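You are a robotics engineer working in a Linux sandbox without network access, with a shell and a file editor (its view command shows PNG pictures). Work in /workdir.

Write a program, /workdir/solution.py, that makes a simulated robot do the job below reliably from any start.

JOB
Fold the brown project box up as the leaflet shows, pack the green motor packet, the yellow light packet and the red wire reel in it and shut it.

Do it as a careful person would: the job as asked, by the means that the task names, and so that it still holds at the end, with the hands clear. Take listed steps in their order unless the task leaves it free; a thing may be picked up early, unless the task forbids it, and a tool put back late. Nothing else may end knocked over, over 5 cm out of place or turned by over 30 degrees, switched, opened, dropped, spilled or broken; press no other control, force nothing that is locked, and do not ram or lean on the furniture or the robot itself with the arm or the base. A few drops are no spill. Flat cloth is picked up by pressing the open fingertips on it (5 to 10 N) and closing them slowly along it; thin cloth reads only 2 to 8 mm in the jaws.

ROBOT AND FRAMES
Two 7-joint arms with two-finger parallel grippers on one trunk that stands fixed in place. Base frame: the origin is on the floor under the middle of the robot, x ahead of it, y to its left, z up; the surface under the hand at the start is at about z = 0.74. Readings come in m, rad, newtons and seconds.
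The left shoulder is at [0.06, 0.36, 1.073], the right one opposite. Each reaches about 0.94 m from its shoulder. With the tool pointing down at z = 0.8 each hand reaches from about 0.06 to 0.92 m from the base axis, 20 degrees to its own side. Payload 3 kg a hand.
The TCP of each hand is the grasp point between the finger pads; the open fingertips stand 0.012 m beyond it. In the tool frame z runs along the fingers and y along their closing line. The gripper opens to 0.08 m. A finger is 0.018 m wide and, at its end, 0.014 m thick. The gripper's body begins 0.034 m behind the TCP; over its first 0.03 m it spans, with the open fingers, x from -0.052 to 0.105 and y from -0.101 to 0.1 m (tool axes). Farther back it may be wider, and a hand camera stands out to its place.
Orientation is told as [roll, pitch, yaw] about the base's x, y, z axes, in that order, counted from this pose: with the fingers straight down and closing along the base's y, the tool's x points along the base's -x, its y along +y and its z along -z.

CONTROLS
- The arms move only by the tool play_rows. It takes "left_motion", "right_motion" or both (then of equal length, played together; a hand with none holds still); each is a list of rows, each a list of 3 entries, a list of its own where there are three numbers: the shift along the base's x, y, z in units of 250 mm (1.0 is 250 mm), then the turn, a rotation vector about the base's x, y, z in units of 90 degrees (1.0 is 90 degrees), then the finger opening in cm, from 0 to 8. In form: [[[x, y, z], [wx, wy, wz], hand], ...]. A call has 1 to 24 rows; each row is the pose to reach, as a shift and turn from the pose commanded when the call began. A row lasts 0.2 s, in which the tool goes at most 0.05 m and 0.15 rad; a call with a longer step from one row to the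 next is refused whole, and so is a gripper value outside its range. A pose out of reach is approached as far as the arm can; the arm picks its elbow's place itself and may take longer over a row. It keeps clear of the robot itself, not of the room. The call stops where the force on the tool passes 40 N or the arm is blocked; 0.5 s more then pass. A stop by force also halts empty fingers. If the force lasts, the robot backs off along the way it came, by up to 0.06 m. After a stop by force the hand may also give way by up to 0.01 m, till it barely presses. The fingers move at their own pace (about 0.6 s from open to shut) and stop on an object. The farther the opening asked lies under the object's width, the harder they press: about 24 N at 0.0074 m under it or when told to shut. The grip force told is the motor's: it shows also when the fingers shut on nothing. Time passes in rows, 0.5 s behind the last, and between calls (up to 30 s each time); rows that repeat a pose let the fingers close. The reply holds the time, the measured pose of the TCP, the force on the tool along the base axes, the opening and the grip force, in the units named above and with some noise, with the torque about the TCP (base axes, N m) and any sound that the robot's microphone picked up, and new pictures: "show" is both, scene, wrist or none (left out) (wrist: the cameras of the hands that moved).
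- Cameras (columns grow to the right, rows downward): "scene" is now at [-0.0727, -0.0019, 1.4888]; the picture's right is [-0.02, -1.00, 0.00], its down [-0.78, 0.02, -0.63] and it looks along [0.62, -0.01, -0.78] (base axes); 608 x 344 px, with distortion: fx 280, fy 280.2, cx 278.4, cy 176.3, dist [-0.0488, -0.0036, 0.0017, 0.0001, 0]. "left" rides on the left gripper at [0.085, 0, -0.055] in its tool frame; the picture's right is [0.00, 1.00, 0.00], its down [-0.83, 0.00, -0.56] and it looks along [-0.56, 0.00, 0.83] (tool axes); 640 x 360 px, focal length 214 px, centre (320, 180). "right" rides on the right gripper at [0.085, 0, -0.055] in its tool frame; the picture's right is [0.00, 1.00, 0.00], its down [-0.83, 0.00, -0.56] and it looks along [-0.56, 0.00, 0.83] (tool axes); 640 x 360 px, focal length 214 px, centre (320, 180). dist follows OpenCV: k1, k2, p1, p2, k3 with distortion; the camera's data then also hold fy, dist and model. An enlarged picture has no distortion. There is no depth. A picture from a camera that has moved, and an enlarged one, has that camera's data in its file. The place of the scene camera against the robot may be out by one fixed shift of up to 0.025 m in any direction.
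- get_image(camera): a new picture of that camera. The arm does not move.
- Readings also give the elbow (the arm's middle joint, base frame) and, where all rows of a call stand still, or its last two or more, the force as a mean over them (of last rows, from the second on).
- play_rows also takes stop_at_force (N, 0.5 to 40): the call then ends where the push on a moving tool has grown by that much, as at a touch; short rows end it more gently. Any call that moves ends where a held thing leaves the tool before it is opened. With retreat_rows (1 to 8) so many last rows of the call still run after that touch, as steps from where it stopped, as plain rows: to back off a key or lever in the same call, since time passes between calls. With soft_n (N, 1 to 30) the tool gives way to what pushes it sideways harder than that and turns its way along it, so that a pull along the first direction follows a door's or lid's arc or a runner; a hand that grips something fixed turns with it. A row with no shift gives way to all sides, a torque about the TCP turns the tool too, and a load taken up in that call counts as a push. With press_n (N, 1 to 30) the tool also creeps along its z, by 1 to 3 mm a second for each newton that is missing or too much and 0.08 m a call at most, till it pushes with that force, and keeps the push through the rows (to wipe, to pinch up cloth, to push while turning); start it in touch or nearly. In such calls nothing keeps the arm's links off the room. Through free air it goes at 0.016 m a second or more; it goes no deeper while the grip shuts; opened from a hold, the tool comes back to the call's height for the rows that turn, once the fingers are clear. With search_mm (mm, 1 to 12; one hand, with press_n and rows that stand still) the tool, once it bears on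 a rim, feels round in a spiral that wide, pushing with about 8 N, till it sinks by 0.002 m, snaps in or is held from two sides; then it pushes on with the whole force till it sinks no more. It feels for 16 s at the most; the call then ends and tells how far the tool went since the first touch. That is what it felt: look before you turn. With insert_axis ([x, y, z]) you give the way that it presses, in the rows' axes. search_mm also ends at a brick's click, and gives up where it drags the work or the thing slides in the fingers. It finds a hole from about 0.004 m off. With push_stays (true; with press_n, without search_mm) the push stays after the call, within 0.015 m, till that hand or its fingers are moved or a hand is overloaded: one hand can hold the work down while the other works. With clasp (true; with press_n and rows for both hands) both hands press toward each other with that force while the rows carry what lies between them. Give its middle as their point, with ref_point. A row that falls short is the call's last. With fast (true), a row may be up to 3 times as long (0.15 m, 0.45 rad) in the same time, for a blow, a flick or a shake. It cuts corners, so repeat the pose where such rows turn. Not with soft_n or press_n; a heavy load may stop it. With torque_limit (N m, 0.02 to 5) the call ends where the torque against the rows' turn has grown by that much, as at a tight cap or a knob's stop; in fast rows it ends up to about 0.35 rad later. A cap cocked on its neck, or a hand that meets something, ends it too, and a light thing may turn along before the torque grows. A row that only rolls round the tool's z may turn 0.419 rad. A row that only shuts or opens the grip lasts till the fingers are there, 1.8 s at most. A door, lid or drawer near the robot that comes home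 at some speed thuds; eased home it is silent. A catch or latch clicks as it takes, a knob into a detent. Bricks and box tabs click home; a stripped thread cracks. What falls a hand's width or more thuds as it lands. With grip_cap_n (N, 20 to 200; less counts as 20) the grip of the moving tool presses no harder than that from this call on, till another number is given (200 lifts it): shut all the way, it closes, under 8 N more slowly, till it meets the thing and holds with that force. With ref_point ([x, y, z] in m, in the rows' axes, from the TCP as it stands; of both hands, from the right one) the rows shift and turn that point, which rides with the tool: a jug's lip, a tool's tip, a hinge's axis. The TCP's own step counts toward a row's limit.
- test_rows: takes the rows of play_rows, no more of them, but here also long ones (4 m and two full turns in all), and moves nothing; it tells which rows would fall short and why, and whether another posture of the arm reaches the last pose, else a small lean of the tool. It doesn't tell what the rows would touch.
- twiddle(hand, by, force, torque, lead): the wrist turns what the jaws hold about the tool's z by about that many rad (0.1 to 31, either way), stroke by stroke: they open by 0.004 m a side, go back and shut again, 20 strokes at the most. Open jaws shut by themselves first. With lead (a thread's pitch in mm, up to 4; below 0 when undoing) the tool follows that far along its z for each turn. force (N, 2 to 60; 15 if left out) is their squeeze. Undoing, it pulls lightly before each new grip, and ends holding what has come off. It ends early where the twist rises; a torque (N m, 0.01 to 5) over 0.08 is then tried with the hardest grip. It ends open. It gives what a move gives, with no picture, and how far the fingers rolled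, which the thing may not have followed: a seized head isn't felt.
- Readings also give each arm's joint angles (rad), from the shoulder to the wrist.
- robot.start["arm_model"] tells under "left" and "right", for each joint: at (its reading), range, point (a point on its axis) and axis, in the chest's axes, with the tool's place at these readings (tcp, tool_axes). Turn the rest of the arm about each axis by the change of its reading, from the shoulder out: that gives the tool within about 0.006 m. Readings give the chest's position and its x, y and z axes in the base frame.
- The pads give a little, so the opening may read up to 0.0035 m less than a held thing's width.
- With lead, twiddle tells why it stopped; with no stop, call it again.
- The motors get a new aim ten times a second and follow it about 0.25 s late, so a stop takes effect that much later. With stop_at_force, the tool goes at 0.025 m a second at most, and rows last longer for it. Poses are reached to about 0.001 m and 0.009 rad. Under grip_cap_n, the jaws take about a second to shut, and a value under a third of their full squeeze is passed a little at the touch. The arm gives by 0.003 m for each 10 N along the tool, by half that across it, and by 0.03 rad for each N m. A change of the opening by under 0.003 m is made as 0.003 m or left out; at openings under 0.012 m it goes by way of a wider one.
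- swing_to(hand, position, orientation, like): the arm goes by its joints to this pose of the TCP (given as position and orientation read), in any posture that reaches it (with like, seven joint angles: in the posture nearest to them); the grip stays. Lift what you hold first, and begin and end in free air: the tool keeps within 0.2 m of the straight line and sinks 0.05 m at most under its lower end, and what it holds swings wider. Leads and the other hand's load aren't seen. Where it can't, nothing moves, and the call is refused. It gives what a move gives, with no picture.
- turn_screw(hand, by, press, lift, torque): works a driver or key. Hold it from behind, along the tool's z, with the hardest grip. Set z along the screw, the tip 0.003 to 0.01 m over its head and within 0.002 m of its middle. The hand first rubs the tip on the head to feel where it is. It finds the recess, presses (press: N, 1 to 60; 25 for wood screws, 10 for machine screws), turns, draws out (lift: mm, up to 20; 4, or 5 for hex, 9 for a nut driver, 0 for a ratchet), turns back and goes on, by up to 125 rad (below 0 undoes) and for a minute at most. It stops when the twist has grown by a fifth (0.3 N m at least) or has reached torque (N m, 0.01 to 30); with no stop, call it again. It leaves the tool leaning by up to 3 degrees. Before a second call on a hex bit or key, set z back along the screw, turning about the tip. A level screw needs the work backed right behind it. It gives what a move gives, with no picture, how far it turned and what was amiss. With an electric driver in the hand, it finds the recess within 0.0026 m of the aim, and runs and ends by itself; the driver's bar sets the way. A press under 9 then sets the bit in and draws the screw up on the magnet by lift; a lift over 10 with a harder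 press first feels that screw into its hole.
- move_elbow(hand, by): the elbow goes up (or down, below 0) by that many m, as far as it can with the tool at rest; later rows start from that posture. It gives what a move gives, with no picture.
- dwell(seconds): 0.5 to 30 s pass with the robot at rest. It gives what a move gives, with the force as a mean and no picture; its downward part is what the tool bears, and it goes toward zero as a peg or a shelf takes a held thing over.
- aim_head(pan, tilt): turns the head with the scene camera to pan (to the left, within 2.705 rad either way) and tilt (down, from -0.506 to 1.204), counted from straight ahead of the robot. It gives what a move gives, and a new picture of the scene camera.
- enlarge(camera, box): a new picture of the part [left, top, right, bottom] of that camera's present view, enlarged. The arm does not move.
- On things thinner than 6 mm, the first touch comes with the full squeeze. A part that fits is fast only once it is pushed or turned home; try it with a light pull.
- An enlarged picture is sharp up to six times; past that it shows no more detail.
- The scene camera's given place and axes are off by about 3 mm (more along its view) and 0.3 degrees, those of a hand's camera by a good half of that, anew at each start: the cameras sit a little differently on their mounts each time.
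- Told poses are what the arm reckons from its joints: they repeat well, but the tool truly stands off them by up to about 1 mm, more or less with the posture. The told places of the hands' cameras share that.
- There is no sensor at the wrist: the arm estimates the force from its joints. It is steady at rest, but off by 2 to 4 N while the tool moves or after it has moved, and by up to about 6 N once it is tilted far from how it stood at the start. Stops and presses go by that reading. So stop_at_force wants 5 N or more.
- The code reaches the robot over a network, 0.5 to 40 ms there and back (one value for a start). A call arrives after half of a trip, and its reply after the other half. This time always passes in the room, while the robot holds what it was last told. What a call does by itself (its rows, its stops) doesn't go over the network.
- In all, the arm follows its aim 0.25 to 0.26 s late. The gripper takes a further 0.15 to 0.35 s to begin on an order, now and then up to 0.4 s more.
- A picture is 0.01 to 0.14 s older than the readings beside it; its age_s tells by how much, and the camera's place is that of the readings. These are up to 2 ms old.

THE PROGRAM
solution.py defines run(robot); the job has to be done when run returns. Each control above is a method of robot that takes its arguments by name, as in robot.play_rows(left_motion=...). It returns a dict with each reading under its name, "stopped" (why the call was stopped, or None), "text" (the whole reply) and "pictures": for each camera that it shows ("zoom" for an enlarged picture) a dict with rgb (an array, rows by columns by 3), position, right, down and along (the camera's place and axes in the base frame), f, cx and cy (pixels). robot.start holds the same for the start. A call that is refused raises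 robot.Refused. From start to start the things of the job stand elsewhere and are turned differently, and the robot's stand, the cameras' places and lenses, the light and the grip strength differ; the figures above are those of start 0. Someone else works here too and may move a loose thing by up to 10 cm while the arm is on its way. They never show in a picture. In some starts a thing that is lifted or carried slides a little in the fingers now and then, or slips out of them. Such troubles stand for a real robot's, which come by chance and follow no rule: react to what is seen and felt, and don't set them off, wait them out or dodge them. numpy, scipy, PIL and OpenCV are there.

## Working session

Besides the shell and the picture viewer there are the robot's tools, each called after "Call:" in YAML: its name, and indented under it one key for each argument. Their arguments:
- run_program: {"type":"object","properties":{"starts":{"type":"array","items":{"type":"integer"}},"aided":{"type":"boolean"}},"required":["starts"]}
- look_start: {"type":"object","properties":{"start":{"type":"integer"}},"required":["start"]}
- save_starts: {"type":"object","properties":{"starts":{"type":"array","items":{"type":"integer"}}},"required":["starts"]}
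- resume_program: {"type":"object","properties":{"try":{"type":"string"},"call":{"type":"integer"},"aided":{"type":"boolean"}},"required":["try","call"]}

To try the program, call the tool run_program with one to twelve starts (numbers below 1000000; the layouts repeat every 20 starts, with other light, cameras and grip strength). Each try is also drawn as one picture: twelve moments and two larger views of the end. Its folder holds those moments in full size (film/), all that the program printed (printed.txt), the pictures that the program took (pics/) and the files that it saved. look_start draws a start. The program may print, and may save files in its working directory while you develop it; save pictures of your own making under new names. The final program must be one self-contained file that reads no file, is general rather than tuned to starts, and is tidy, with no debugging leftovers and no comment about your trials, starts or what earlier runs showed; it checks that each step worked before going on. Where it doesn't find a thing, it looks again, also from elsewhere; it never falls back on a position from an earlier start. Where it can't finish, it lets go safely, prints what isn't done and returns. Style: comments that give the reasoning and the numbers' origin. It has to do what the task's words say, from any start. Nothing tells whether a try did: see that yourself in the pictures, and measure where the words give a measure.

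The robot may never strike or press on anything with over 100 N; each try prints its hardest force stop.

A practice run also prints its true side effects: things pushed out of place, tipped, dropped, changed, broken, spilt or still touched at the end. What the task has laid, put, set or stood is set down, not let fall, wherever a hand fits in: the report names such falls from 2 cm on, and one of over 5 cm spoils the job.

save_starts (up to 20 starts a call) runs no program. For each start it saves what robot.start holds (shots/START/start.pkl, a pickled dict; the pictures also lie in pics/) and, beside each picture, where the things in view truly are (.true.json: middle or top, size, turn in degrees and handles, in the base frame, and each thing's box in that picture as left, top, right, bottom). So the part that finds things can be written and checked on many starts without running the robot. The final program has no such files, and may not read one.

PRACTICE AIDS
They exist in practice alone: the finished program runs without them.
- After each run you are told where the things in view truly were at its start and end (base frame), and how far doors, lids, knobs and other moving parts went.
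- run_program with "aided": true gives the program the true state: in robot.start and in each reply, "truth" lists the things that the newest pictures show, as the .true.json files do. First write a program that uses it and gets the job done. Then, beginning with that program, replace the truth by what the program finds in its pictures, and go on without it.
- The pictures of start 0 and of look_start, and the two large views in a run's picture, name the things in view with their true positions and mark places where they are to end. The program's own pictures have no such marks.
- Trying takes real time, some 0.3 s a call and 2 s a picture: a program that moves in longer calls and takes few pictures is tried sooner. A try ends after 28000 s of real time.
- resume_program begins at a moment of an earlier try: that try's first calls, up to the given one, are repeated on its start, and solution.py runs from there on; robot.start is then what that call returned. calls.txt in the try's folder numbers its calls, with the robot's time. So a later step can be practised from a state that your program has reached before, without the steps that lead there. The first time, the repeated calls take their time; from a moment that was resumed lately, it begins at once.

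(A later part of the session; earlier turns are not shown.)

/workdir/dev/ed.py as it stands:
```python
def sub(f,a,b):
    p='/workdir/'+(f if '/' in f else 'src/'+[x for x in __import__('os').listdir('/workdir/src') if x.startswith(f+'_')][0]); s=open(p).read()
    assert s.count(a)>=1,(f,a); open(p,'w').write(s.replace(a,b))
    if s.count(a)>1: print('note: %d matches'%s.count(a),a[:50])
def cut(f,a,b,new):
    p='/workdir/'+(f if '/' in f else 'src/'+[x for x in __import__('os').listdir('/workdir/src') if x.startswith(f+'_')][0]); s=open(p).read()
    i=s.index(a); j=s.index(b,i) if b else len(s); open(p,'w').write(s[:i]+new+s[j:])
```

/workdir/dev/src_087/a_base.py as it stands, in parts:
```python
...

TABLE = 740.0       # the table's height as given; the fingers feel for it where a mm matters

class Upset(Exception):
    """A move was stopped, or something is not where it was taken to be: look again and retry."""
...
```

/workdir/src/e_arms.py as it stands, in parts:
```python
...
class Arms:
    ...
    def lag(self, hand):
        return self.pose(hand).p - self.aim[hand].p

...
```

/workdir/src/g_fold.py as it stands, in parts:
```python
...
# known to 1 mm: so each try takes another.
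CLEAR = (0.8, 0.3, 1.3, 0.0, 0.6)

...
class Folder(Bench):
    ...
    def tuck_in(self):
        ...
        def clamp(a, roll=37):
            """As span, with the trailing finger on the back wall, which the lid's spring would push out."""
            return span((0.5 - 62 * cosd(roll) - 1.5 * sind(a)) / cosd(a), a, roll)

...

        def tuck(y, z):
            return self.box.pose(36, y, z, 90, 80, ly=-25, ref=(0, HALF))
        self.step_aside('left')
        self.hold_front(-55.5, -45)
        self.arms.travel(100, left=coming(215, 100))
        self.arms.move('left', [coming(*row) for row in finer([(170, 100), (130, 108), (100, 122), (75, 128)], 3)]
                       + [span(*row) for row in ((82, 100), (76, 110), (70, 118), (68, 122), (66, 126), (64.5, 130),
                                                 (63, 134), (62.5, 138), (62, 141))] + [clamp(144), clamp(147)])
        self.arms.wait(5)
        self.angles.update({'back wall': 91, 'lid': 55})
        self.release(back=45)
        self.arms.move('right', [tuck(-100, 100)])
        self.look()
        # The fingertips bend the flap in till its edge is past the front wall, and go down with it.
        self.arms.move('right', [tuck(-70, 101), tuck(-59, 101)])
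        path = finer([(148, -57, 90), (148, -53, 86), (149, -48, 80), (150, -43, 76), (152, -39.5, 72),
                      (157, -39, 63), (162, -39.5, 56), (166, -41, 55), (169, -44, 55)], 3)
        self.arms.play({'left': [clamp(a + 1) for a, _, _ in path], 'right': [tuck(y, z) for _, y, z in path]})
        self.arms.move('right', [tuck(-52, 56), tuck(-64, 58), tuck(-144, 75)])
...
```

```bash
cd /workdir; cat > /tmp/p.py <<'E'
exec(open('/workdir/dev/ed.py').read())
sub('g','''[clamp(144), clamp(147)])
''','''[clamp(144), clamp(147)])
        if np.linalg.norm(self.arms.lag('left')) > 6:
            raise Upset('something holds the lid up')
''')
E
python3 /tmp/p.py; dev/build "from=087_start11:raise the front" "until=back ear" v=1
```

```text
/workdir/runs/087_start11/state_107_raise_the_front_wall.b64
1637 lines
```

Call:
resume_program:
  try: "087_start11"
  call: 107
  aided: true

```text
start 11: the program ran to its end; ended at 301 s after 42 calls; force stops 0; side effects: none; picture: runs/092_start11/film.png
truly, at the start (base frame, m): brown project box middle [0.507, 0.056, 0.741], turned 112.0 degrees; green motor packet middle [0.377, 0.315, 0.75], turned -119.0 degrees; brown project box inside top [0.506, 0.055, 0.743], turned 112.0 degrees; yellow light packet middle [0.497, 0.263, 0.749], turned 3.0 degrees; red wire reel middle [0.389, -0.191, 0.75], turned 129.0 degrees; brown project box right front ear middle [0.54, 0.189, 0.741], turned to -0.0 degrees (shut 90.0, open 0.0); brown project box right side middle [0.466, 0.159, 0.741], turned to 0.0 degrees (shut 90.0, open 0.0); brown project box left side middle [0.549, -0.046, 0.741], turned to 0.0 degrees (shut 90.0, open 0.0); deck spacer middle [0.486, 0.57, 0.766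], turned 90.0 degrees; brown project box left back ear middle [0.477, -0.075, 0.741], turned to 0.0 degrees (shut 90.0, open 0.0); brown project box left front ear middle [0.623, -0.016, 0.741], turned to -0.0 degrees (shut 90.0, open 0.0); brass thumb nut middle [0.426, 0.57, 0.754], turned 90.0 degrees; brown project box left lid wing middle [0.402, -0.094, 0.741], turned to 0.0 degrees (shut 90.0, open 0.0); brown project box inner wall middle [0.626, 0.104, 0.741], turned to 0.0 degrees (shut 90.0, open 0.0); brown project box wall top middle [0.603, 0.095, 0.741], turned to -0.0 degrees (shut 90.0, open 0.0); brown project box right back ear middle [0.394, 0.129, 0.741], turned to 0.0 degrees (shut 90.0, open 0.0)
truly, at the end (base frame, m): brown project box middle [0.496, -0.081, 0.742], turned 0.0 degrees; green motor packet middle [0.377, 0.315, 0.75], turned -119.0 degrees; brown project box inside top [0.496, -0.08, 0.743], turned 0.0 degrees; yellow light packet middle [0.508, 0.308, 0.749], turned -45.0 degrees; red wire reel middle [0.429, -0.303, 0.75], turned 84.0 degrees; brown project box wall top middle [0.496, -0.135, 0.785], turned to 83.4 degrees (shut 90.0, open 0.0); brown project box lid middle [0.496, 0.07, 0.742], turned to 0.1 degrees (shut 90.0, open 0.0); brown project box inner wall middle [0.496, -0.131, 0.764], turned to 95.6 degrees (shut 90.0, open 0.0); brown project box front wall middle [0.496, -0.138, 0.763], turned to 89.3 degrees (shut 90.0, open 0.0); brown project box lid flap middle [0.496, 0.138, 0.742], turned to 0.0 degrees (shut 90.0, open 0.0); brown project box right front ear middle [0.559, -0.135, 0.764], turned to 89.5 degrees (shut 90.0, open 0.0); brown project box left front ear middle [0.434, -0.135, 0.764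], turned to 89.5 degrees (shut 90.0, open 0.0); brown project box right lid wing middle [0.596, 0.072, 0.742], turned to 1.1 degrees (shut 90.0, open 0.0); brown project box back wall middle [0.496, -0.003, 0.742], turned to -0.0 degrees (shut 90.0, open 0.0); brown project box right side middle [0.586, -0.081, 0.763], turned to 88.8 degrees (shut 90.0, open 0.0); brown project box left lid wing middle [0.396, 0.072, 0.742], turned to 0.3 degrees (shut 90.0, open 0.0)
truly, parts that move: brown project box right front ear turns from 90 (shut) to 0 (open) degrees: -0 at the start, -26.1 to 155.5 on the way, 89.5 at the end; brown project box right side turns from 90 (shut) to 0 (open) degrees: 0 at the start, -0.2 to 147.4 on the way, 88.8 at the end; brown project box left side turns from 90 (shut) to 0 (open) degrees: 0 at the start, -0.5 to 148.7 on the way, 88.8 at the end; brown project box left back ear turns from 90 (shut) to 0 (open) degrees: 0 at the start, -29.7 to 1.3 on the way, -12.6 at the end; brown project box left front ear turns from 90 (shut) to 0 (open) degrees: -0 at the start, -29 to 158.2 on the way, 89.5 at the end; brown project box left lid wing turns from 90 (shut) to 0 (open) degrees: 0 at the start, 0 to 0.4 on the way, 0.3 at the end; brown project box inner wall turns from 90 (shut) to 0 (open) degrees: 0 at the start, -0.8 to 107.9 on the way, 95.6 at the end; brown project box wall top turns from 90 (shut) to 0 (open) degrees: -0 at the start, -1 to 97.6 on the way, 83.4 at the end
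Not yet able to raise the front wall.
```

```bash
cd /workdir; W=170 dev/lg 092 11 "== raise" | sed 's/ l\[.*//; s/nBE-1[0-9] //; s/fBE-1[0-9] //' | head -50
```

```text
#107 t202 == raise the front wall
#108 t203     l -1,101,17 o80 F-1,1,-1 r -17,-248,100 o80 F-2,0,1 nS89 nFE93 fS87 fFE91 
#109 t205     l 3,18,20 o80 F-1,2,1 r -17,-248,100 o80 F-1,0,0 nS89 nFE93 fS87 fFE91 
#110 t205 look box 500,-84 y0.7 e[ 1.3 -1.1] 0.7 sh0.72 mis721  | 
#111 t208     l 1,20,5 o80 F-5,6,20 r -17,-248,100 o80 F-1,-1,0 nS89 nFE93 fS87 fFE91 
#112 t208 look box 500,-84 y0.6 e[ 1.3 -1.3] 0.6 sh0.69 mis699  | 
#113 t212     l 1,20,5 o80 F-4,5,19 r 3,-168,15 o0 F-2,0,1 nS89 nFE93 fS87 fFE91 
#114 t215     l 2,21,5 o80 F-4,7,20 r 0,-160,1 o0 F0,-12,1 nS89 nFE93 fS87 fFE91 
#115 t216     l 2,21,5 o80 F-4,7,20 r 0,-160,1 o0 F0,-9,0 nS89 nFE93 fS87 fFE91 
#115 t216 edge felt 2.3 l 2,21,5 o80 F-4,7,20 r 0,-160,1 o0 F0,-9,0
#116 t218     l 2,21,5 o80 F-4,7,20 r 3,-134,52 o0 F0,-2,2 FW3 nS89 nFE93 fS87 fFE91 
#117 t223     l 2,20,5 o80 F-3,6,20 r 3,-134,52 o0 F0,-2,3 FW3 nS89 nFE93 fS87 fFE91 
#118 t224     l 2,20,5 o80 F-3,4,19 r 3,-172,42 o0 F2,0,0 FW3 nS89 nFE93 fS87 fFE91 
#119 t228     l 1,20,5 o80 F-3,6,20 r -21,-247,100 o80 F0,0,2 FW3 nS89 nFE93 fS87 fFE91 
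#120 t228 look box 501,-84 y0.5 e[ 0.8 -1.3] 0.5 sh0.70 mis730 FW=4/3 | FW3 nS89 nFE93 fS87 fFE91 fBE-10
#120 t228 PRINT Not yet able to raise the front wall.
#121 t233     l 1,20,5 o80 F-3,5,20 r 2,-168,14 o0 F0,-1,1 FW3 nS89 nFE93 fS87 fFE91 
#122 t236     l 2,20,5 o80 F-2,6,20 r 0,-160,0 o0 F-1,-12,2 FW3 nS89 nFE93 fS87 fFE91 
#123 t237     l 2,20,5 o80 F-2,7,20 r 0,-160,0 o0 F0,-9,2 FW3 nS89 nFE93 fS87 fFE91 
#123 t237 edge felt 1.2 l 2,20,5 o80 F-2,7,20 r 0,-160,0 o0 F0,-9,2
#124 t239     l 1,20,5 o80 F-3,6,20 r 1,-135,52 o0 F0,-5,0 FW34 WT9 IW8 nS89 nFE93 fS87 fFE91 
#125 t244     l 2,20,5 o80 F-2,6,20 r 2,-135,52 o0 F0,-5,-1 FW34 WT9 IW8 nS89 nFE93 fS87 fFE91 
#126 t245     l 2,20,5 o80 F-2,4,18 r 2,-172,43 o0 F0,0,0 FW14 nS89 nFE93 fS87 fFE91 
#127 t249     l 2,21,5 o80 F-2,5,19 r -20,-247,100 o80 F0,0,0 FW14 nS89 nFE93 fS87 fFE91 
#128 t249 look box 501,-84 y0.6 e[ 1.2 -1.2] 0.6 sh0.68 mis733 FW=16/14 | FW14 nS89 nFE93 fS87 fFE91 fBE-10
#129 t254     l 2,20,5 o80 F-3,5,20 r 2,-168,14 o0 F1,-1,2 FW14 nS89 nFE93 fS86 fFE91 
#130 t257     l 2,20,5 o80 F-2,5,20 r 1,-71,57 o0 F3,-5,4 FW86 WT5 IW4 nS89 nFE93 fS86 fFE91 
#131 t264     l 2,20,5 o80 F-1,5,19 r 1,-71,57 o0 F2,-5,6 FW86 WT5 IW4 nS89 nFE93 fS86 fFE91 
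#132 t265     l 2,20,5 o80 F-1,5,19 r 0,-152,51 o0 F1,-1,2 FW48 nS89 nFE93 fS86 fFE91 
#133 t269     l 2,20,5 o80 F-1,4,19 r -24,-248,100 o80 F0,1,2 FW48 nS89 nFE93 fS86 fFE91 
#134 t269 look box 502,-83 y1.0 e[ 1.9 -1. ] -0.0 sh0.66 mis731 FW=44/48 | FW48 nS89 nFE93 fS86 fFE91 fBE-10
#134 t269 == lock the front wall
#135 t271     l 0,20,16 o80 F0,0,-4 r -23,-248,100 o80 F0,1,2 FW48 nS89 nFE93 fS86 fFE91 
#136 t273     l 2,73,20 o80 F-1,3,0 r -23,-248,100 o80 F0,1,2 FW48 nS89 nFE93 fS86 fFE91 
#137 t273 look box 501,-83 y1.0 e[ 1.4 -0.6] 0.0 sh0.64 mis817  | 
#138 t276     l 2,73,7 o80 F-5,4,21 r -24,-248,100 o80 F0,1,2 FW48 nS89 nFE93 fS86 fFE91 
#139 t276 look box 501,-83 y1.0 e[ 1.3 -0.9] 0.0 sh0.64 mis861  | 
#140 t280     l 2,74,7 o80 F-5,4,20 r 1,-169,32 o40 F0,-2,3 FW48 nS89 nFE93 fS86 fFE91 
#141 t283     l 2,74,7 o80 F-5,4,20 r 1,-43,28 o41 F1,0,7 FW90 WT97 IW12 nS92 nFE97 fS92 fFE96 
#142 t285     l 3,174,31 o80 F-1,0,-2 r 1,-44,28 o40 F0,-2,8 FW90 WT98 IW11 nS92 nFE96 fS92 fFE96 
#143 t289     l 5,176,31 o80 F-2,-1,-1 r 3,-50,15 o16 F0,1,1 FW89 WT77 IW92 BW2 nS91 nFE90 fS91 fFE90 
#144 t292     l 7,176,31 o80 F-1,0,-2 r 2,-50,12 o17 F1,1,6 FW89 WT77 IW92 nS91 nFE90 fS91 fFE90 
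#145 t294     l 4,176,31 o80 F-2,0,-2 r 2,-54,12 o9 F-2,-1,8 FW90 WT72 IW108 nS89 nFE90 fS88 fFE90 
#146 t295 heard: click, click
#146 t295     l 3,174,31 o80 F-1,0,-2 r 2,-53,12 o14 F-3,-4,6 FW89 WT81 IW98 nS89 nFE90 fS89 fFE90 
#147 t297     l 3,174,31 o80 F-1,0,-2 r 3,-52,8 o14 F-5,-5,16 FW91 WT83 IW96 nS89 nFE91 fS89 fFE91 
#148 t298     l 4,172,31 o80 F-1,0,-2 r 3,-54,18 o14 F-3,-1,0 FW89 WT83 IW96 nS89 nFE90 fS89 fFE90 
#149 t301     l 4,173,31 o80 F-2,0,-2 r 3,-54,68 o70 F-3,1,-1 FW89 WT83 IW96 nS89 nFE90 fS89 fFE90 
#149 t301 END box 501,-83 y1.0 e[ 5.4 -2. ] 1.0 WT83 IW96 fBE-10
```

```bash
cd /workdir; cat > /tmp/p.py <<'E'
exec(open('/workdir/dev/ed.py').read())
sub('g','CLEAR = (0.8, 0.3, 1.3, 0.0, 0.6)','CLEAR = (0.6, 0.1, 1.2, -0.2, 0.8)')
sub('a',"# the table's height as given; the fingers feel for it where a mm matters","# the table's height as given")
E
python3 /tmp/p.py; dev/build v=2; cp -r src dev/src_093
```

```text
1637 lines
```

Call:
run_program:
  starts: [1020,1021,1022,1023,1024,1025,1026,1027,1030,1031,1035,1039]
  aided: true

```text
start 1020: the program ran to its end; ended at 763 s after 405 calls; force stops 0; side effects: none; picture: runs/093_start1020/film.png
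truly, at the start (base frame, m): brown project box middle [0.541, 0.001, 0.741], turned -74.0 degrees; green motor packet middle [0.624, 0.235, 0.75], turned -130.0 degrees; brown project box inside top [0.542, 0.002, 0.743], turned -74.0 degrees; yellow light packet middle [0.434, 0.17, 0.749], turned 28.0 degrees; red wire reel middle [0.583, -0.242, 0.75], turned 102.0 degrees; brown project box right front ear middle [0.494, -0.127, 0.741], turned to -0.0 degrees (shut 90.0, open 0.0); brown project box right side middle [0.571, -0.105, 0.741], turned to 0.0 degrees (shut 90.0, open 0.0); brown project box right back ear middle [0.646, -0.083, 0.741], turned to 0.0 degrees (shut 90.0, open 0.0); brown project box left side middle [0.51, 0.108, 0.741], turned to 0.0 degrees (shut 90.0, open 0.0); brown project box left back ear middle [0.585, 0.129, 0.741], turned to 0.0 degrees (shut 90.0, open 0.0); brown project box left front ear middle [0.433, 0.085, 0.741], turned to -0.0 degrees (shut 90.0, open 0.0); brown project box front wall middle [0.465, -0.02, 0.741], turned to -0.0 degrees (shut 90.0, open 0.0); brown project box left lid wing middle [0.661, 0.14, 0.741], turned to 0.0 degrees (shut 90.0, open 0.0); brown project box right lid wing middle [0.716, -0.052, 0.741], turned to 0.0 degrees (shut 90.0, open 0.0); brown project box wall top middle [0.441, -0.027, 0.741], turned to -0.0 degrees (shut 90.0, open 0.0); brown project box inner wall middle [0.418, -0.034, 0.741], turned to 0.0 degrees (shut 90.0, open 0.0)
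truly, at the end (base frame, m): brown project box middle [0.52, -0.054, 0.741], turned 2.0 degrees; red wire reel middle [0.519, -0.021, 0.753], turned 58.0 degrees; rover battery middle [0.466, 0.527, 0.755], turned -90.0 degrees; brass thumb nut middle [0.526, 0.52, 0.754], turned 90.0 degrees; deck spacer middle [0.586, 0.52, 0.766], turned 90.0 degrees; brass thumb nut middle [0.526, 0.57, 0.754], turned 90.0 degrees; rover battery middle [0.466, 0.595, 0.755], turned -90.0 degrees; rover parts board middle [0.521, 0.595, 0.752], turned -90.0 degrees; brown project box wall top middle [0.522, -0.107, 0.785], turned to 85.9 degrees (shut 90.0, open 0.0); brown project box front wall middle [0.523, -0.111, 0.763], turned to 89.3 degrees (shut 90.0, open 0.0); brown project box inner wall middle [0.522, -0.104, 0.764], turned to 93.4 degrees (shut 90.0, open 0.0); brown project box lid flap middle [0.522, -0.099, 0.768], turned to 86.4 degrees (shut 90.0, open 0.0); rover deck middle [0.706, 0.606, 0.763], turned 0.0 degrees; brown project box left side middle [0.432, -0.057, 0.763], turned to 91.3 degrees (shut 90.0, open 0.0); brown project box left lid wing middle [0.437, -0.052, 0.769], turned to 96.0 degrees (shut 90.0, open 0.0); brown project box lid middle [0.52, -0.047, 0.785], turned to 92.7 degrees (shut 90.0, open 0.0)
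truly, parts that move: brown project box right front ear turns from 90 (shut) to 0 (open) degrees: -0 at the start, -27.8 to 154.7 on the way, 89.6 at the end; brown project box right side turns from 90 (shut) to 0 (open) degrees: 0 at the start, 0 to 148.4 on the way, 91.5 at the end; brown project box right back ear turns from 90 (shut) to 0 (open) degrees: 0 at the start, -28.3 to 155.2 on the way, 89.4 at the end; brown project box left side turns from 90 (shut) to 0 (open) degrees: 0 at the start, -0.4 to 148.6 on the way, 91.3 at the end; brown project box left back ear turns from 90 (shut) to 0 (open) degrees: 0 at the start, -29 to 155.3 on the way, 89.4 at the end; brown project box left front ear turns from 90 (shut) to 0 (open) degrees: -0 at the start, -28.4 to 155.2 on the way, 89.6 at the end; brown project box front wall turns from 90 (shut) to 0 (open) degrees: -0 at the start, -0 to 90.6 on the way, 89.3 at the end; brown project box left lid wing turns from 90 (shut) to 0 (open) degrees: 0 at the start, 0 to 162.1 on the way, 96 at the end
While trying to pack the red wire reel: the fingers missed the red wire reel.

start 1021: the program ran to its end; ended at 746 s after 392 calls; force stops 1, the hardest at 40 N; side effects: none; picture: runs/093_start1021/film.png
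truly, at the start (base frame, m): brown project box middle [0.623, 0.042, 0.741], turned 93.0 degrees; green motor packet middle [0.709, 0.278, 0.75], turned -125.0 degrees; brown project box inside top [0.621, 0.042, 0.743], turned 93.0 degrees; yellow light packet middle [0.505, 0.264, 0.749], turned 68.0 degrees; red wire reel middle [0.423, -0.247, 0.75], turned 168.0 degrees; brown project box left side middle [0.63, -0.068, 0.741], turned to 0.0 degrees (shut 90.0, open 0.0); brown project box left front ear middle [0.71, -0.063, 0.741], turned to -0.0 degrees (shut 90.0, open 0.0); brown project box left back ear middle [0.552, -0.073, 0.741], turned to 0.0 degrees (shut 90.0, open 0.0); deck spacer middle [0.586, 0.52, 0.766], turned 90.0 degrees; brass thumb nut middle [0.526, 0.52, 0.754], turned 90.0 degrees; rover battery middle [0.466, 0.527, 0.755], turned -90.0 degrees; brown project box right back ear middle [0.539, 0.148, 0.741], turned to 0.0 degrees (shut 90.0, open 0.0); brown project box left lid wing middle [0.475, -0.067, 0.741], turned to 0.0 degrees (shut 90.0, open 0.0); deck spacer middle [0.586, 0.57, 0.766], turned 90.0 degrees; brown project box right side middle [0.616, 0.153, 0.741], turned to 0.0 degrees (shut 90.0, open 0.0); brass thumb nut middle [0.526, 0.57, 0.754], turned 90.0 degrees
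truly, at the end (base frame, m): brown project box middle [0.524, -0.076, 0.741], turned 4.0 degrees; green motor packet middle [0.563, -0.083, 0.753], turned -87.0 degrees; yellow light packet middle [0.486, -0.085, 0.752], turned 94.0 degrees; red wire reel middle [0.521, -0.048, 0.753], turned 127.0 degrees; rover battery middle [0.466, 0.527, 0.755], turned -90.0 degrees; brass thumb nut middle [0.526, 0.52, 0.754], turned 90.0 degrees; deck spacer middle [0.586, 0.52, 0.766], turned 90.0 degrees; brass thumb nut middle [0.526, 0.57, 0.754], turned 90.0 degrees; rover battery middle [0.466, 0.595, 0.755], turned -90.0 degrees; rover parts board middle [0.521, 0.595, 0.752], turned -90.0 degrees; brown project box wall top middle [0.528, -0.13, 0.784], turned to 94.9 degrees (shut 90.0, open 0.0); brown project box left front ear middle [0.467, -0.134, 0.762], turned to 89.6 degrees (shut 90.0, open 0.0); brown project box front wall middle [0.528, -0.133, 0.763], turned to 89.4 degrees (shut 90.0, open 0.0); brown project box inner wall middle [0.528, -0.126, 0.763], turned to 84.1 degrees (shut 90.0, open 0.0); brown project box lid flap middle [0.527, -0.121, 0.767], turned to 86.3 degrees (shut 90.0, open 0.0); brown project box left side middle [0.436, -0.083, 0.763], turned to 91.5 degrees (shut 90.0, open 0.0)
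truly, parts that move: brown project box left side turns from 90 (shut) to 0 (open) degrees: 0 at the start, -0.5 to 148.5 on the way, 91.5 at the end; brown project box left front ear turns from 90 (shut) to 0 (open) degrees: -0 at the start, -28.2 to 155.6 on the way, 89.6 at the end; brown project box left back ear turns from 90 (shut) to 0 (open) degrees: 0 at the start, -28.8 to 158.3 on the way, 89.4 at the end; brown project box right back ear turns from 90 (shut) to 0 (open) degrees: 0 at the start, -27.8 to 167.7 on the way, 89.4 at the end; brown project box left lid wing turns from 90 (shut) to 0 (open) degrees: 0 at the start, -0.2 to 172 on the way, 92.5 at the end; brown project box right side turns from 90 (shut) to 0 (open) degrees: 0 at the start, 0 to 148.2 on the way, 91.5 at the end; brown project box right lid wing turns from 90 (shut) to 0 (open) degrees: 0 at the start, -0.2 to 162.4 on the way, 95.1 at the end; brown project box back wall turns from 90 (shut) to 0 (open) degrees: -0 at the start, -0.7 to 90.6 on the way, 86.4 at the end
While trying to turn the blank: stopped in row 6 (left hand): the force on the tool passed its limit at 40 N (the readings are from after the stop); the commanded pose is now the measured one.

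start 1022: the program ran to its end; ended at 732 s after 379 calls; force stops 0; side effects: none; picture: runs/093_start1022/film.png
truly, at the start (base frame, m): brown project box middle [0.468, -0.052, 0.741], turned -107.0 degrees; green motor packet middle [0.326, 0.183, 0.75], turned 102.0 degrees; brown project box inside top [0.47, -0.053, 0.743], turned -107.0 degrees; yellow light packet middle [0.558, 0.131, 0.749], turned -146.0 degrees; red wire reel middle [0.569, -0.362, 0.75], turned 73.0 degrees; brown project box right lid wing middle [0.586, -0.193, 0.741], turned to 0.0 degrees (shut 90.0, open 0.0); brown project box right back ear middle [0.51, -0.181, 0.741], turned to 0.0 degrees (shut 90.0, open 0.0); brown project box left side middle [0.501, 0.054, 0.741], turned to 0.0 degrees (shut 90.0, open 0.0); brown project box left back ear middle [0.575, 0.03, 0.741], turned to 0.0 degrees (shut 90.0, open 0.0); brown project box left front ear middle [0.424, 0.077, 0.741], turned to -0.0 degrees (shut 90.0, open 0.0); deck spacer middle [0.486, 0.47, 0.766], turned 90.0 degrees; brown project box right side middle [0.436, -0.158, 0.741], turned to 0.0 degrees (shut 90.0, open 0.0); brown project box lid middle [0.613, -0.097, 0.741], turned to -0.0 degrees (shut 90.0, open 0.0); brown project box left lid wing middle [0.645, -0.002, 0.741], turned to 0.0 degrees (shut 90.0, open 0.0); brown project box back wall middle [0.543, -0.075, 0.741], turned to -0.0 degrees (shut 90.0, open 0.0); brass thumb nut middle [0.426, 0.47, 0.754], turned 90.0 degrees
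truly, at the end (base frame, m): brown project box middle [0.47, -0.138, 0.741], turned 5.0 degrees; yellow light packet middle [0.433, -0.149, 0.752], turned 95.0 degrees; deck spacer middle [0.486, 0.47, 0.766], turned 90.0 degrees; brass thumb nut middle [0.426, 0.47, 0.754], turned 90.0 degrees; deck spacer middle [0.486, 0.52, 0.766], turned 90.0 degrees; rover battery middle [0.366, 0.477, 0.755], turned -90.0 degrees; brass thumb nut middle [0.426, 0.52, 0.754], turned 90.0 degrees; rover parts board middle [0.421, 0.545, 0.752], turned -90.0 degrees; rover battery middle [0.366, 0.545, 0.755], turned -90.0 degrees; brown project box wall top middle [0.475, -0.191, 0.784], turned to 94.9 degrees (shut 90.0, open 0.0); brown project box front wall middle [0.475, -0.195, 0.763], turned to 89.4 degrees (shut 90.0, open 0.0); brown project box inner wall middle [0.475, -0.188, 0.763], turned to 84.1 degrees (shut 90.0, open 0.0); brown project box lid flap middle [0.474, -0.183, 0.767], turned to 86.3 degrees (shut 90.0, open 0.0); rover deck middle [0.606, 0.556, 0.763], turned 0.0 degrees; brown project box right front ear middle [0.536, -0.186, 0.762], turned to 89.6 degrees (shut 90.0, open 0.0); brown project box lid middle [0.47, -0.131, 0.784], turned to 93.1 degrees (shut 90.0, open 0.0)
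truly, parts that move: brown project box right lid wing turns from 90 (shut) to 0 (open) degrees: 0 at the start, -0.2 to 164.2 on the way, 97.5 at the end; brown project box right back ear turns from 90 (shut) to 0 (open) degrees: 0 at the start, -35.3 to 156.2 on the way, 89.4 at the end; brown project box left side turns from 90 (shut) to 0 (open) degrees: 0 at the start, 0 to 148.4 on the way, 91.4 at the end; brown project box left back ear turns from 90 (shut) to 0 (open) degrees: 0 at the start, -28.5 to 155.2 on the way, 89.4 at the end; brown project box left front ear turns from 90 (shut) to 0 (open) degrees: -0 at the start, -27.9 to 158.3 on the way, 89.6 at the end; brown project box right side turns from 90 (shut) to 0 (open) degrees: 0 at the start, 0 to 150.2 on the way, 91.5 at the end; brown project box lid turns from 90 (shut) to 0 (open) degrees: -0 at the start, -0.1 to 93.1 on the way, 93.1 at the end; brown project box left lid wing turns from 90 (shut) to 0 (open) degrees: 0 at the start, -0.2 to 164.2 on the way, 96.9 at the end

start 1023: the program ran to its end; ended at 711 s after 371 calls; force stops 0; side effects: none; picture: runs/093_start1023/film.png
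truly, at the start (base frame, m): brown project box middle [0.536, -0.039, 0.741], turned -95.0 degrees; green motor packet middle [0.608, 0.209, 0.75], turned -26.0 degrees; brown project box inside top [0.538, -0.039, 0.743], turned -95.0 degrees; yellow light packet middle [0.445, 0.165, 0.749], turned -19.0 degrees; red wire reel middle [0.444, -0.286, 0.75], turned 11.0 degrees; brown project box right back ear middle [0.604, -0.155, 0.741], turned to 0.0 degrees (shut 90.0, open 0.0); brown project box right side middle [0.527, -0.149, 0.741], turned to 0.0 degrees (shut 90.0, open 0.0); brown project box right lid wing middle [0.681, -0.151, 0.741], turned to 0.0 degrees (shut 90.0, open 0.0); brown project box right front ear middle [0.447, -0.142, 0.741], turned to -0.0 degrees (shut 90.0, open 0.0); brown project box back wall middle [0.614, -0.046, 0.741], turned to -0.0 degrees (shut 90.0, open 0.0); deck spacer middle [0.536, 0.42, 0.766], turned 90.0 degrees; brown project box lid middle [0.687, -0.052, 0.741], turned to -0.0 degrees (shut 90.0, open 0.0); brown project box left side middle [0.545, 0.071, 0.741], turned to 0.0 degrees (shut 90.0, open 0.0); brown project box left front ear middle [0.465, 0.078, 0.741], turned to -0.0 degrees (shut 90.0, open 0.0); brass thumb nut middle [0.476, 0.42, 0.754], turned 90.0 degrees; brown project box front wall middle [0.458, -0.033, 0.741], turned to -0.0 degrees (shut 90.0, open 0.0)
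truly, at the end (base frame, m): brown project box middle [0.521, -0.072, 0.741], turned 3.0 degrees; yellow light packet middle [0.486, -0.088, 0.752], turned -87.0 degrees; red wire reel middle [0.521, -0.038, 0.753], turned 15.0 degrees; brass thumb nut middle [0.476, 0.42, 0.754], turned 90.0 degrees; rover battery middle [0.416, 0.427, 0.755], turned -90.0 degrees; deck spacer middle [0.536, 0.42, 0.766], turned 90.0 degrees; brass thumb nut middle [0.476, 0.47, 0.754], turned 90.0 degrees; deck spacer middle [0.536, 0.47, 0.766], turned 90.0 degrees; rover battery middle [0.416, 0.495, 0.755], turned -90.0 degrees; rover parts board middle [0.471, 0.495, 0.752], turned -90.0 degrees; rover deck middle [0.656, 0.506, 0.763], turned 0.0 degrees; brown project box wall top middle [0.524, -0.126, 0.784], turned to 94.9 degrees (shut 90.0, open 0.0); brown project box left front ear middle [0.463, -0.129, 0.763], turned to 89.6 degrees (shut 90.0, open 0.0); brown project box front wall middle [0.524, -0.129, 0.763], turned to 89.4 degrees (shut 90.0, open 0.0); brown project box inner wall middle [0.524, -0.122, 0.763], turned to 84.2 degrees (shut 90.0, open 0.0); brown project box lid flap middle [0.524, -0.117, 0.767], turned to 86.3 degrees (shut 90.0, open 0.0)
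truly, parts that move: brown project box right back ear turns from 90 (shut) to 0 (open) degrees: 0 at the start, -27.8 to 158.3 on the way, 89.3 at the end; brown project box right side turns from 90 (shut) to 0 (open) degrees: 0 at the start, 0 to 148.3 on the way, 90.2 at the end; brown project box right lid wing turns from 90 (shut) to 0 (open) degrees: 0 at the start, 0 to 163.9 on the way, 97.1 at the end; brown project box right front ear turns from 90 (shut) to 0 (open) degrees: -0 at the start, -27.8 to 155.8 on the way, 89.6 at the end; brown project box back wall turns from 90 (shut) to 0 (open) degrees: -0 at the start, -0.3 to 90.6 on the way, 86.6 at the end; brown project box lid turns from 90 (shut) to 0 (open) degrees: -0 at the start, -0.2 to 93.2 on the way, 93.1 at the end; brown project box left side turns from 90 (shut) to 0 (open) degrees: 0 at the start, 0 to 150.3 on the way, 90.2 at the end; brown project box left front ear turns from 90 (shut) to 0 (open) degrees: -0 at the start, -35.6 to 155.7 on the way, 89.6 at the end

start 1024: the program ran to its end; ended at 714 s after 370 calls; force stops 0; side effects: none; picture: runs/093_start1024/film.png
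truly, at the start (base frame, m): brown project box middle [0.632, 0.072, 0.741], turned -119.0 degrees; green motor packet middle [0.736, 0.318, 0.75], turned 122.0 degrees; brown project box inside top [0.633, 0.071, 0.743], turned -119.0 degrees; yellow light packet middle [0.544, 0.291, 0.749], turned -5.0 degrees; red wire reel middle [0.579, -0.118, 0.75], turned 26.0 degrees; brown project box left front ear middle [0.614, 0.208, 0.741], turned to -0.0 degrees (shut 90.0, open 0.0); brown project box inner wall middle [0.52, 0.133, 0.741], turned to 0.0 degrees (shut 90.0, open 0.0); brown project box left side middle [0.685, 0.169, 0.741], turned to 0.0 degrees (shut 90.0, open 0.0); brown project box wall top middle [0.541, 0.121, 0.741], turned to -0.0 degrees (shut 90.0, open 0.0); brown project box right lid wing middle [0.719, -0.089, 0.741], turned to 0.0 degrees (shut 90.0, open 0.0); brown project box right back ear middle [0.647, -0.062, 0.741], turned to 0.0 degrees (shut 90.0, open 0.0); brown project box front wall middle [0.563, 0.11, 0.741], turned to -0.0 degrees (shut 90.0, open 0.0); brown project box right side middle [0.579, -0.025, 0.741], turned to 0.0 degrees (shut 90.0, open 0.0); brown project box left back ear middle [0.753, 0.132, 0.741], turned to 0.0 degrees (shut 90.0, open 0.0); deck spacer middle [0.636, 0.62, 0.766], turned 90.0 degrees; brown project box lid middle [0.764, 0.0, 0.741], turned to -0.0 degrees (shut 90.0, open 0.0)
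truly, at the end (base frame, m): brown project box middle [0.561, 0.023, 0.741], turned 1.0 degrees; green motor packet middle [0.599, 0.011, 0.753], turned 91.0 degrees; yellow light packet middle [0.525, 0.01, 0.752], turned -89.0 degrees; red wire reel middle [0.561, 0.057, 0.753], turned -18.0 degrees; rover battery middle [0.516, 0.627, 0.755], turned -90.0 degrees; brass thumb nut middle [0.576, 0.62, 0.754], turned 90.0 degrees; brass thumb nut middle [0.576, 0.67, 0.754], turned 90.0 degrees; rover battery middle [0.516, 0.695, 0.755], turned -90.0 degrees; brown project box left back ear middle [0.495, 0.076, 0.763], turned to 89.4 degrees (shut 90.0, open 0.0); rover parts board middle [0.571, 0.695, 0.752], turned -90.0 degrees; brown project box back wall middle [0.56, 0.081, 0.763], turned to 87.0 degrees (shut 90.0, open 0.0); brown project box right back ear middle [0.624, 0.078, 0.763], turned to 89.4 degrees (shut 90.0, open 0.0); brown project box left front ear middle [0.5, -0.031, 0.763], turned to 89.6 degrees (shut 90.0, open 0.0); brown project box left lid wing middle [0.477, 0.027, 0.769], turned to 95.2 degrees (shut 90.0, open 0.0); brown project box wall top middle [0.561, -0.03, 0.785], turned to 86.0 degrees (shut 90.0, open 0.0); brown project box lid middle [0.56, 0.03, 0.785], turned to 92.8 degrees (shut 90.0, open 0.0)
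truly, parts that move: brown project box left front ear turns from 90 (shut) to 0 (open) degrees: -0 at the start, -27.8 to 158.5 on the way, 89.6 at the end; brown project box inner wall turns from 90 (shut) to 0 (open) degrees: 0 at the start, -0.1 to 100.7 on the way, 93.9 at the end; brown project box left side turns from 90 (shut) to 0 (open) degrees: 0 at the start, -0.2 to 148.3 on the way, 90.4 at the end; brown project box wall top turns from 90 (shut) to 0 (open) degrees: -0 at the start, -0.4 to 97.8 on the way, 86 at the end; brown project box right lid wing turns from 90 (shut) to 0 (open) degrees: 0 at the start, -0.4 to 164.1 on the way, 97.1 at the end; brown project box right back ear turns from 90 (shut) to 0 (open) degrees: 0 at the start, -27.9 to 155.4 on the way, 89.4 at the end; brown project box front wall turns from 90 (shut) to 0 (open) degrees: -0 at the start, -0 to 90.6 on the way, 89.4 at the end; brown project box right side turns from 90 (shut) to 0 (open) degrees: 0 at the start, 0 to 148.3 on the way, 90.8 at the end

start 1025: the program ran to its end; ended at 764 s after 408 calls; force stops 0; side effects: none; picture: runs/093_start1025/film.png
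truly, at the start (base frame, m): brown project box middle [0.471, -0.004, 0.741], turned 55.0 degrees; green motor packet middle [0.495, 0.273, 0.75], turned 129.0 degrees; brown project box inside top [0.469, -0.003, 0.743], turned 55.0 degrees; yellow light packet middle [0.59, 0.261, 0.749], turned 142.0 degrees; red wire reel middle [0.337, -0.161, 0.75], turned -162.0 degrees; brown project box inner wall middle [0.575, -0.078, 0.741], turned to -0.0 degrees (shut 90.0, open 0.0); brown project box left front ear middle [0.472, -0.141, 0.741], turned to -0.0 degrees (shut 90.0, open 0.0); brown project box right back ear middle [0.471, 0.131, 0.741], turned to 0.0 degrees (shut 90.0, open 0.0); brown project box wall top middle [0.555, -0.064, 0.741], turned to -0.0 degrees (shut 90.0, open 0.0); brown project box right lid wing middle [0.403, 0.166, 0.741], turned to 0.0 degrees (shut 90.0, open 0.0); brown project box front wall middle [0.535, -0.049, 0.741], turned to -0.0 degrees (shut 90.0, open 0.0); brown project box right side middle [0.534, 0.086, 0.741], turned to 0.0 degrees (shut 90.0, open 0.0); box leaflet middle [0.815, 0.159, 0.873], turned -87.0 degrees; brown project box left side middle [0.407, -0.095, 0.741], turned to 0.0 degrees (shut 90.0, open 0.0); brown project box right front ear middle [0.6, 0.04, 0.741], turned to -0.0 degrees (shut 90.0, open 0.0); brown project box lid middle [0.347, 0.083, 0.741], turned to -0.0 degrees (shut 90.0, open 0.0)
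truly, at the end (base frame, m): brown project box middle [0.464, -0.111, 0.741], turned 4.0 degrees; yellow light packet middle [0.428, -0.126, 0.752], turned 94.0 degrees; brown project box wall top middle [0.467, -0.164, 0.784], turned to 92.9 degrees (shut 90.0, open 0.0); deck spacer middle [0.486, 0.62, 0.766], turned 90.0 degrees; brass thumb nut middle [0.426, 0.62, 0.754], turned 90.0 degrees; brown project box front wall middle [0.467, -0.168, 0.763], turned to 89.3 degrees (shut 90.0, open 0.0); brown project box inner wall middle [0.467, -0.161, 0.763], turned to 86.2 degrees (shut 90.0, open 0.0); brown project box lid flap middle [0.467, -0.156, 0.767], turned to 86.3 degrees (shut 90.0, open 0.0); rover battery middle [0.366, 0.627, 0.755], turned -90.0 degrees; brown project box right front ear middle [0.528, -0.16, 0.762], turned to 89.6 degrees (shut 90.0, open 0.0); deck spacer middle [0.486, 0.67, 0.766], turned 90.0 degrees; brass thumb nut middle [0.426, 0.67, 0.754], turned 90.0 degrees; brown project box lid middle [0.463, -0.104, 0.784], turned to 93.1 degrees (shut 90.0, open 0.0); brown project box left lid wing middle [0.38, -0.112, 0.769], turned to 95.0 degrees (shut 90.0, open 0.0); brown project box left side middle [0.375, -0.117, 0.763], turned to 90.2 degrees (shut 90.0, open 0.0); rover parts board middle [0.421, 0.695, 0.752], turned -90.0 degrees
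truly, parts that move: brown project box inner wall turns from 90 (shut) to 0 (open) degrees: -0 at the start, -0.2 to 105.9 on the way, 86.2 at the end; brown project box left front ear turns from 90 (shut) to 0 (open) degrees: -0 at the start, -33.6 to 155.4 on the way, 89.5 at the end; brown project box right back ear turns from 90 (shut) to 0 (open) degrees: 0 at the start, -32 to 155.1 on the way, 89.4 at the end; brown project box wall top turns from 90 (shut) to 0 (open) degrees: -0 at the start, -0.5 to 97.9 on the way, 92.9 at the end; brown project box right lid wing turns from 90 (shut) to 0 (open) degrees: 0 at the start, -0.1 to 163 on the way, 96.5 at the end; brown project box front wall turns from 90 (shut) to 0 (open) degrees: -0 at the start, -0 to 90.6 on the way, 89.3 at the end; brown project box right side turns from 90 (shut) to 0 (open) degrees: 0 at the start, -0.5 to 149.3 on the way, 91.5 at the end; brown project box left side turns from 90 (shut) to 0 (open) degrees: 0 at the start, -0.5 to 149.8 on the way, 90.2 at the end

start 1026: the program ran to its end; ended at 765 s after 398 calls; force stops 1, the hardest at 40 N; side effects: none; picture: runs/093_start1026/film.png
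truly, at the start (base frame, m): brown project box middle [0.409, -0.048, 0.741], turned -77.0 degrees; green motor packet middle [0.38, 0.144, 0.75], turned 142.0 degrees; brown project box inside top [0.41, -0.048, 0.743], turned -77.0 degrees; yellow light packet middle [0.569, 0.176, 0.749], turned 58.0 degrees; red wire reel middle [0.586, -0.206, 0.75], turned 71.0 degrees; brown project box right back ear middle [0.509, -0.138, 0.741], turned to 0.0 degrees (shut 90.0, open 0.0); brown project box right lid wing middle [0.581, -0.111, 0.741], turned to 0.0 degrees (shut 90.0, open 0.0); brown project box right side middle [0.433, -0.156, 0.741], turned to 0.0 degrees (shut 90.0, open 0.0); brown project box back wall middle [0.485, -0.031, 0.741], turned to -0.0 degrees (shut 90.0, open 0.0); brown project box lid middle [0.556, -0.014, 0.741], turned to -0.0 degrees (shut 90.0, open 0.0); brown project box right front ear middle [0.355, -0.174, 0.741], turned to -0.0 degrees (shut 90.0, open 0.0); deck spacer middle [0.486, 0.52, 0.766], turned 90.0 degrees; brown project box lid flap middle [0.623, 0.001, 0.741], turned to 0.0 degrees (shut 90.0, open 0.0); box leaflet middle [0.839, -0.12, 0.873], turned -104.0 degrees; deck spacer middle [0.486, 0.57, 0.766], turned 90.0 degrees; brown project box left lid wing middle [0.536, 0.084, 0.741], turned to 0.0 degrees (shut 90.0, open 0.0)
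truly, at the end (base frame, m): brown project box middle [0.491, -0.091, 0.741], turned 2.0 degrees; green motor packet middle [0.529, -0.102, 0.753], turned 92.0 degrees; yellow light packet middle [0.455, -0.105, 0.752], turned 92.0 degrees; red wire reel middle [0.491, -0.058, 0.753], turned 28.0 degrees; deck spacer middle [0.486, 0.52, 0.766], turned 90.0 degrees; brass thumb nut middle [0.426, 0.52, 0.754], turned 90.0 degrees; rover battery middle [0.366, 0.527, 0.755], turned -90.0 degrees; deck spacer middle [0.486, 0.57, 0.766], turned 90.0 degrees; brass thumb nut middle [0.426, 0.57, 0.754], turned 90.0 degrees; rover parts board middle [0.421, 0.595, 0.752], turned -90.0 degrees; rover battery middle [0.366, 0.595, 0.755], turned -90.0 degrees; brown project box wall top middle [0.493, -0.145, 0.784], turned to 92.5 degrees (shut 90.0, open 0.0); brown project box front wall middle [0.493, -0.148, 0.763], turned to 89.3 degrees (shut 90.0, open 0.0); rover deck middle [0.606, 0.606, 0.763], turned 0.0 degrees; brown project box inner wall middle [0.493, -0.141, 0.763], turned to 86.6 degrees (shut 90.0, open 0.0); brown project box lid flap middle [0.493, -0.137, 0.767], turned to 86.3 degrees (shut 90.0, open 0.0)
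truly, parts that move: brown project box right back ear turns from 90 (shut) to 0 (open) degrees: 0 at the start, -28.2 to 155.4 on the way, 89.4 at the end; brown project box right lid wing turns from 90 (shut) to 0 (open) degrees: 0 at the start, -0.3 to 162.4 on the way, 96.1 at the end; brown project box right side turns from 90 (shut) to 0 (open) degrees: 0 at the start, 0 to 148.3 on the way, 91.5 at the end; brown project box back wall turns from 90 (shut) to 0 (open) degrees: -0 at the start, -0.4 to 90.6 on the way, 86.7 at the end; brown project box lid turns from 90 (shut) to 0 (open) degrees: -0 at the start, -0 to 93.1 on the way, 93.1 at the end; brown project box right front ear turns from 90 (shut) to 0 (open) degrees: -0 at the start, -27.8 to 155.8 on the way, 89.6 at the end; brown project box lid flap turns from 90 (shut) to 0 (open) degrees: 0 at the start, -0.2 to 101.4 on the way, 86.3 at the end; brown project box left lid wing turns from 90 (shut) to 0 (open) degrees: 0 at the start, -0.2 to 164.2 on the way, 97.2 at the end
While trying to raise the front wall: stopped in row 4 (left hand): the force on the tool passed its limit at 40 N (the readings are from after the stop); the commanded pose is now the measured one.

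start 1027: the program ran to its end; ended at 788 s after 423 calls; force stops 3, the hardest at 40 N; side effects: none; picture: runs/093_start1027/film.png
truly, at the start (base frame, m): brown project box middle [0.42, 0.014, 0.741], turned -104.0 degrees; green motor packet middle [0.549, 0.368, 0.75], turned -177.0 degrees; brown project box inside top [0.422, 0.013, 0.743], turned -104.0 degrees; yellow light packet middle [0.501, 0.242, 0.749], turned 142.0 degrees; red wire reel middle [0.34, -0.207, 0.75], turned -74.0 degrees; brown project box right lid wing middle [0.545, -0.121, 0.741], turned to 0.0 degrees (shut 90.0, open 0.0); brown project box right back ear middle [0.468, -0.112, 0.741], turned to 0.0 degrees (shut 90.0, open 0.0); brown project box lid middle [0.567, -0.024, 0.741], turned to -0.0 degrees (shut 90.0, open 0.0); brown project box left front ear middle [0.37, 0.141, 0.741], turned to -0.0 degrees (shut 90.0, open 0.0); brown project box right side middle [0.393, -0.094, 0.741], turned to 0.0 degrees (shut 90.0, open 0.0); brown project box lid flap middle [0.633, -0.041, 0.741], turned to 0.0 degrees (shut 90.0, open 0.0); brown project box left side middle [0.448, 0.121, 0.741], turned to 0.0 degrees (shut 90.0, open 0.0); brown project box back wall middle [0.496, -0.006, 0.741], turned to -0.0 degrees (shut 90.0, open 0.0); brown project box left back ear middle [0.523, 0.101, 0.741], turned to 0.0 degrees (shut 90.0, open 0.0); deck spacer middle [0.486, 0.57, 0.766], turned 90.0 degrees; brass thumb nut middle [0.426, 0.57, 0.754], turned 90.0 degrees
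truly, at the end (base frame, m): brown project box middle [0.52, -0.065, 0.741], turned 2.0 degrees; yellow light packet middle [0.482, -0.074, 0.752], turned 93.0 degrees; red wire reel middle [0.517, -0.037, 0.753], turned -117.0 degrees; deck spacer middle [0.486, 0.57, 0.766], turned 90.0 degrees; brass thumb nut middle [0.426, 0.57, 0.754], turned 90.0 degrees; rover battery middle [0.366, 0.577, 0.755], turned -90.0 degrees; deck spacer middle [0.486, 0.62, 0.766], turned 90.0 degrees; brass thumb nut middle [0.426, 0.62, 0.754], turned 90.0 degrees; rover parts board middle [0.421, 0.645, 0.752], turned -90.0 degrees; rover battery middle [0.366, 0.645, 0.755], turned -90.0 degrees; brown project box wall top middle [0.522, -0.118, 0.784], turned to 94.9 degrees (shut 90.0, open 0.0); brown project box left front ear middle [0.461, -0.12, 0.763], turned to 89.6 degrees (shut 90.0, open 0.0); brown project box front wall middle [0.522, -0.121, 0.763], turned to 89.4 degrees (shut 90.0, open 0.0); brown project box inner wall middle [0.522, -0.114, 0.763], turned to 84.2 degrees (shut 90.0, open 0.0); brown project box lid flap middle [0.522, -0.11, 0.767], turned to 86.3 degrees (shut 90.0, open 0.0); rover deck middle [0.606, 0.656, 0.763], turned 0.0 degrees
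truly, parts that move: brown project box right lid wing turns from 90 (shut) to 0 (open) degrees: 0 at the start, -0.3 to 170.1 on the way, 93.3 at the end; brown project box right back ear turns from 90 (shut) to 0 (open) degrees: 0 at the start, -27.9 to 155.6 on the way, 89.4 at the end; brown project box lid turns from 90 (shut) to 0 (open) degrees: -0 at the start, -0.1 to 93.2 on the way, 93.1 at the end; brown project box left front ear turns from 90 (shut) to 0 (open) degrees: -0 at the start, -29.3 to 155 on the way, 89.6 at the end; brown project box right side turns from 90 (shut) to 0 (open) degrees: 0 at the start, -0.1 to 148.3 on the way, 91.5 at the end; brown project box lid flap turns from 90 (shut) to 0 (open) degrees: 0 at the start, -0.1 to 122.3 on the way, 86.3 at the end; brown project box left side turns from 90 (shut) to 0 (open) degrees: 0 at the start, -0.1 to 148.8 on the way, 90.3 at the end; brown project box back wall turns from 90 (shut) to 0 (open) degrees: -0 at the start, -0.4 to 90.6 on the way, 86.5 at the end
While trying to turn the blank: stopped in row 6 (right hand): the force on the tool passed its limit at 40 N (the readings are from after the stop); the commanded pose is now the measured one.
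While trying to turn the blank: stopped in row 7 (right hand): the force on the tool passed its limit at 40 N (the readings are from after the stop); the commanded pose is now the measured one.
While trying to fold the near front ear: stopped in row 11 (left hand): the force on the tool passed its limit at 40 N (the readings are from after the stop); the commanded pose is now the measured one.

start 1030: the program ran to its end; ended at 785 s after 424 calls; force stops 0; side effects: none; picture: runs/093_start1030/film.png
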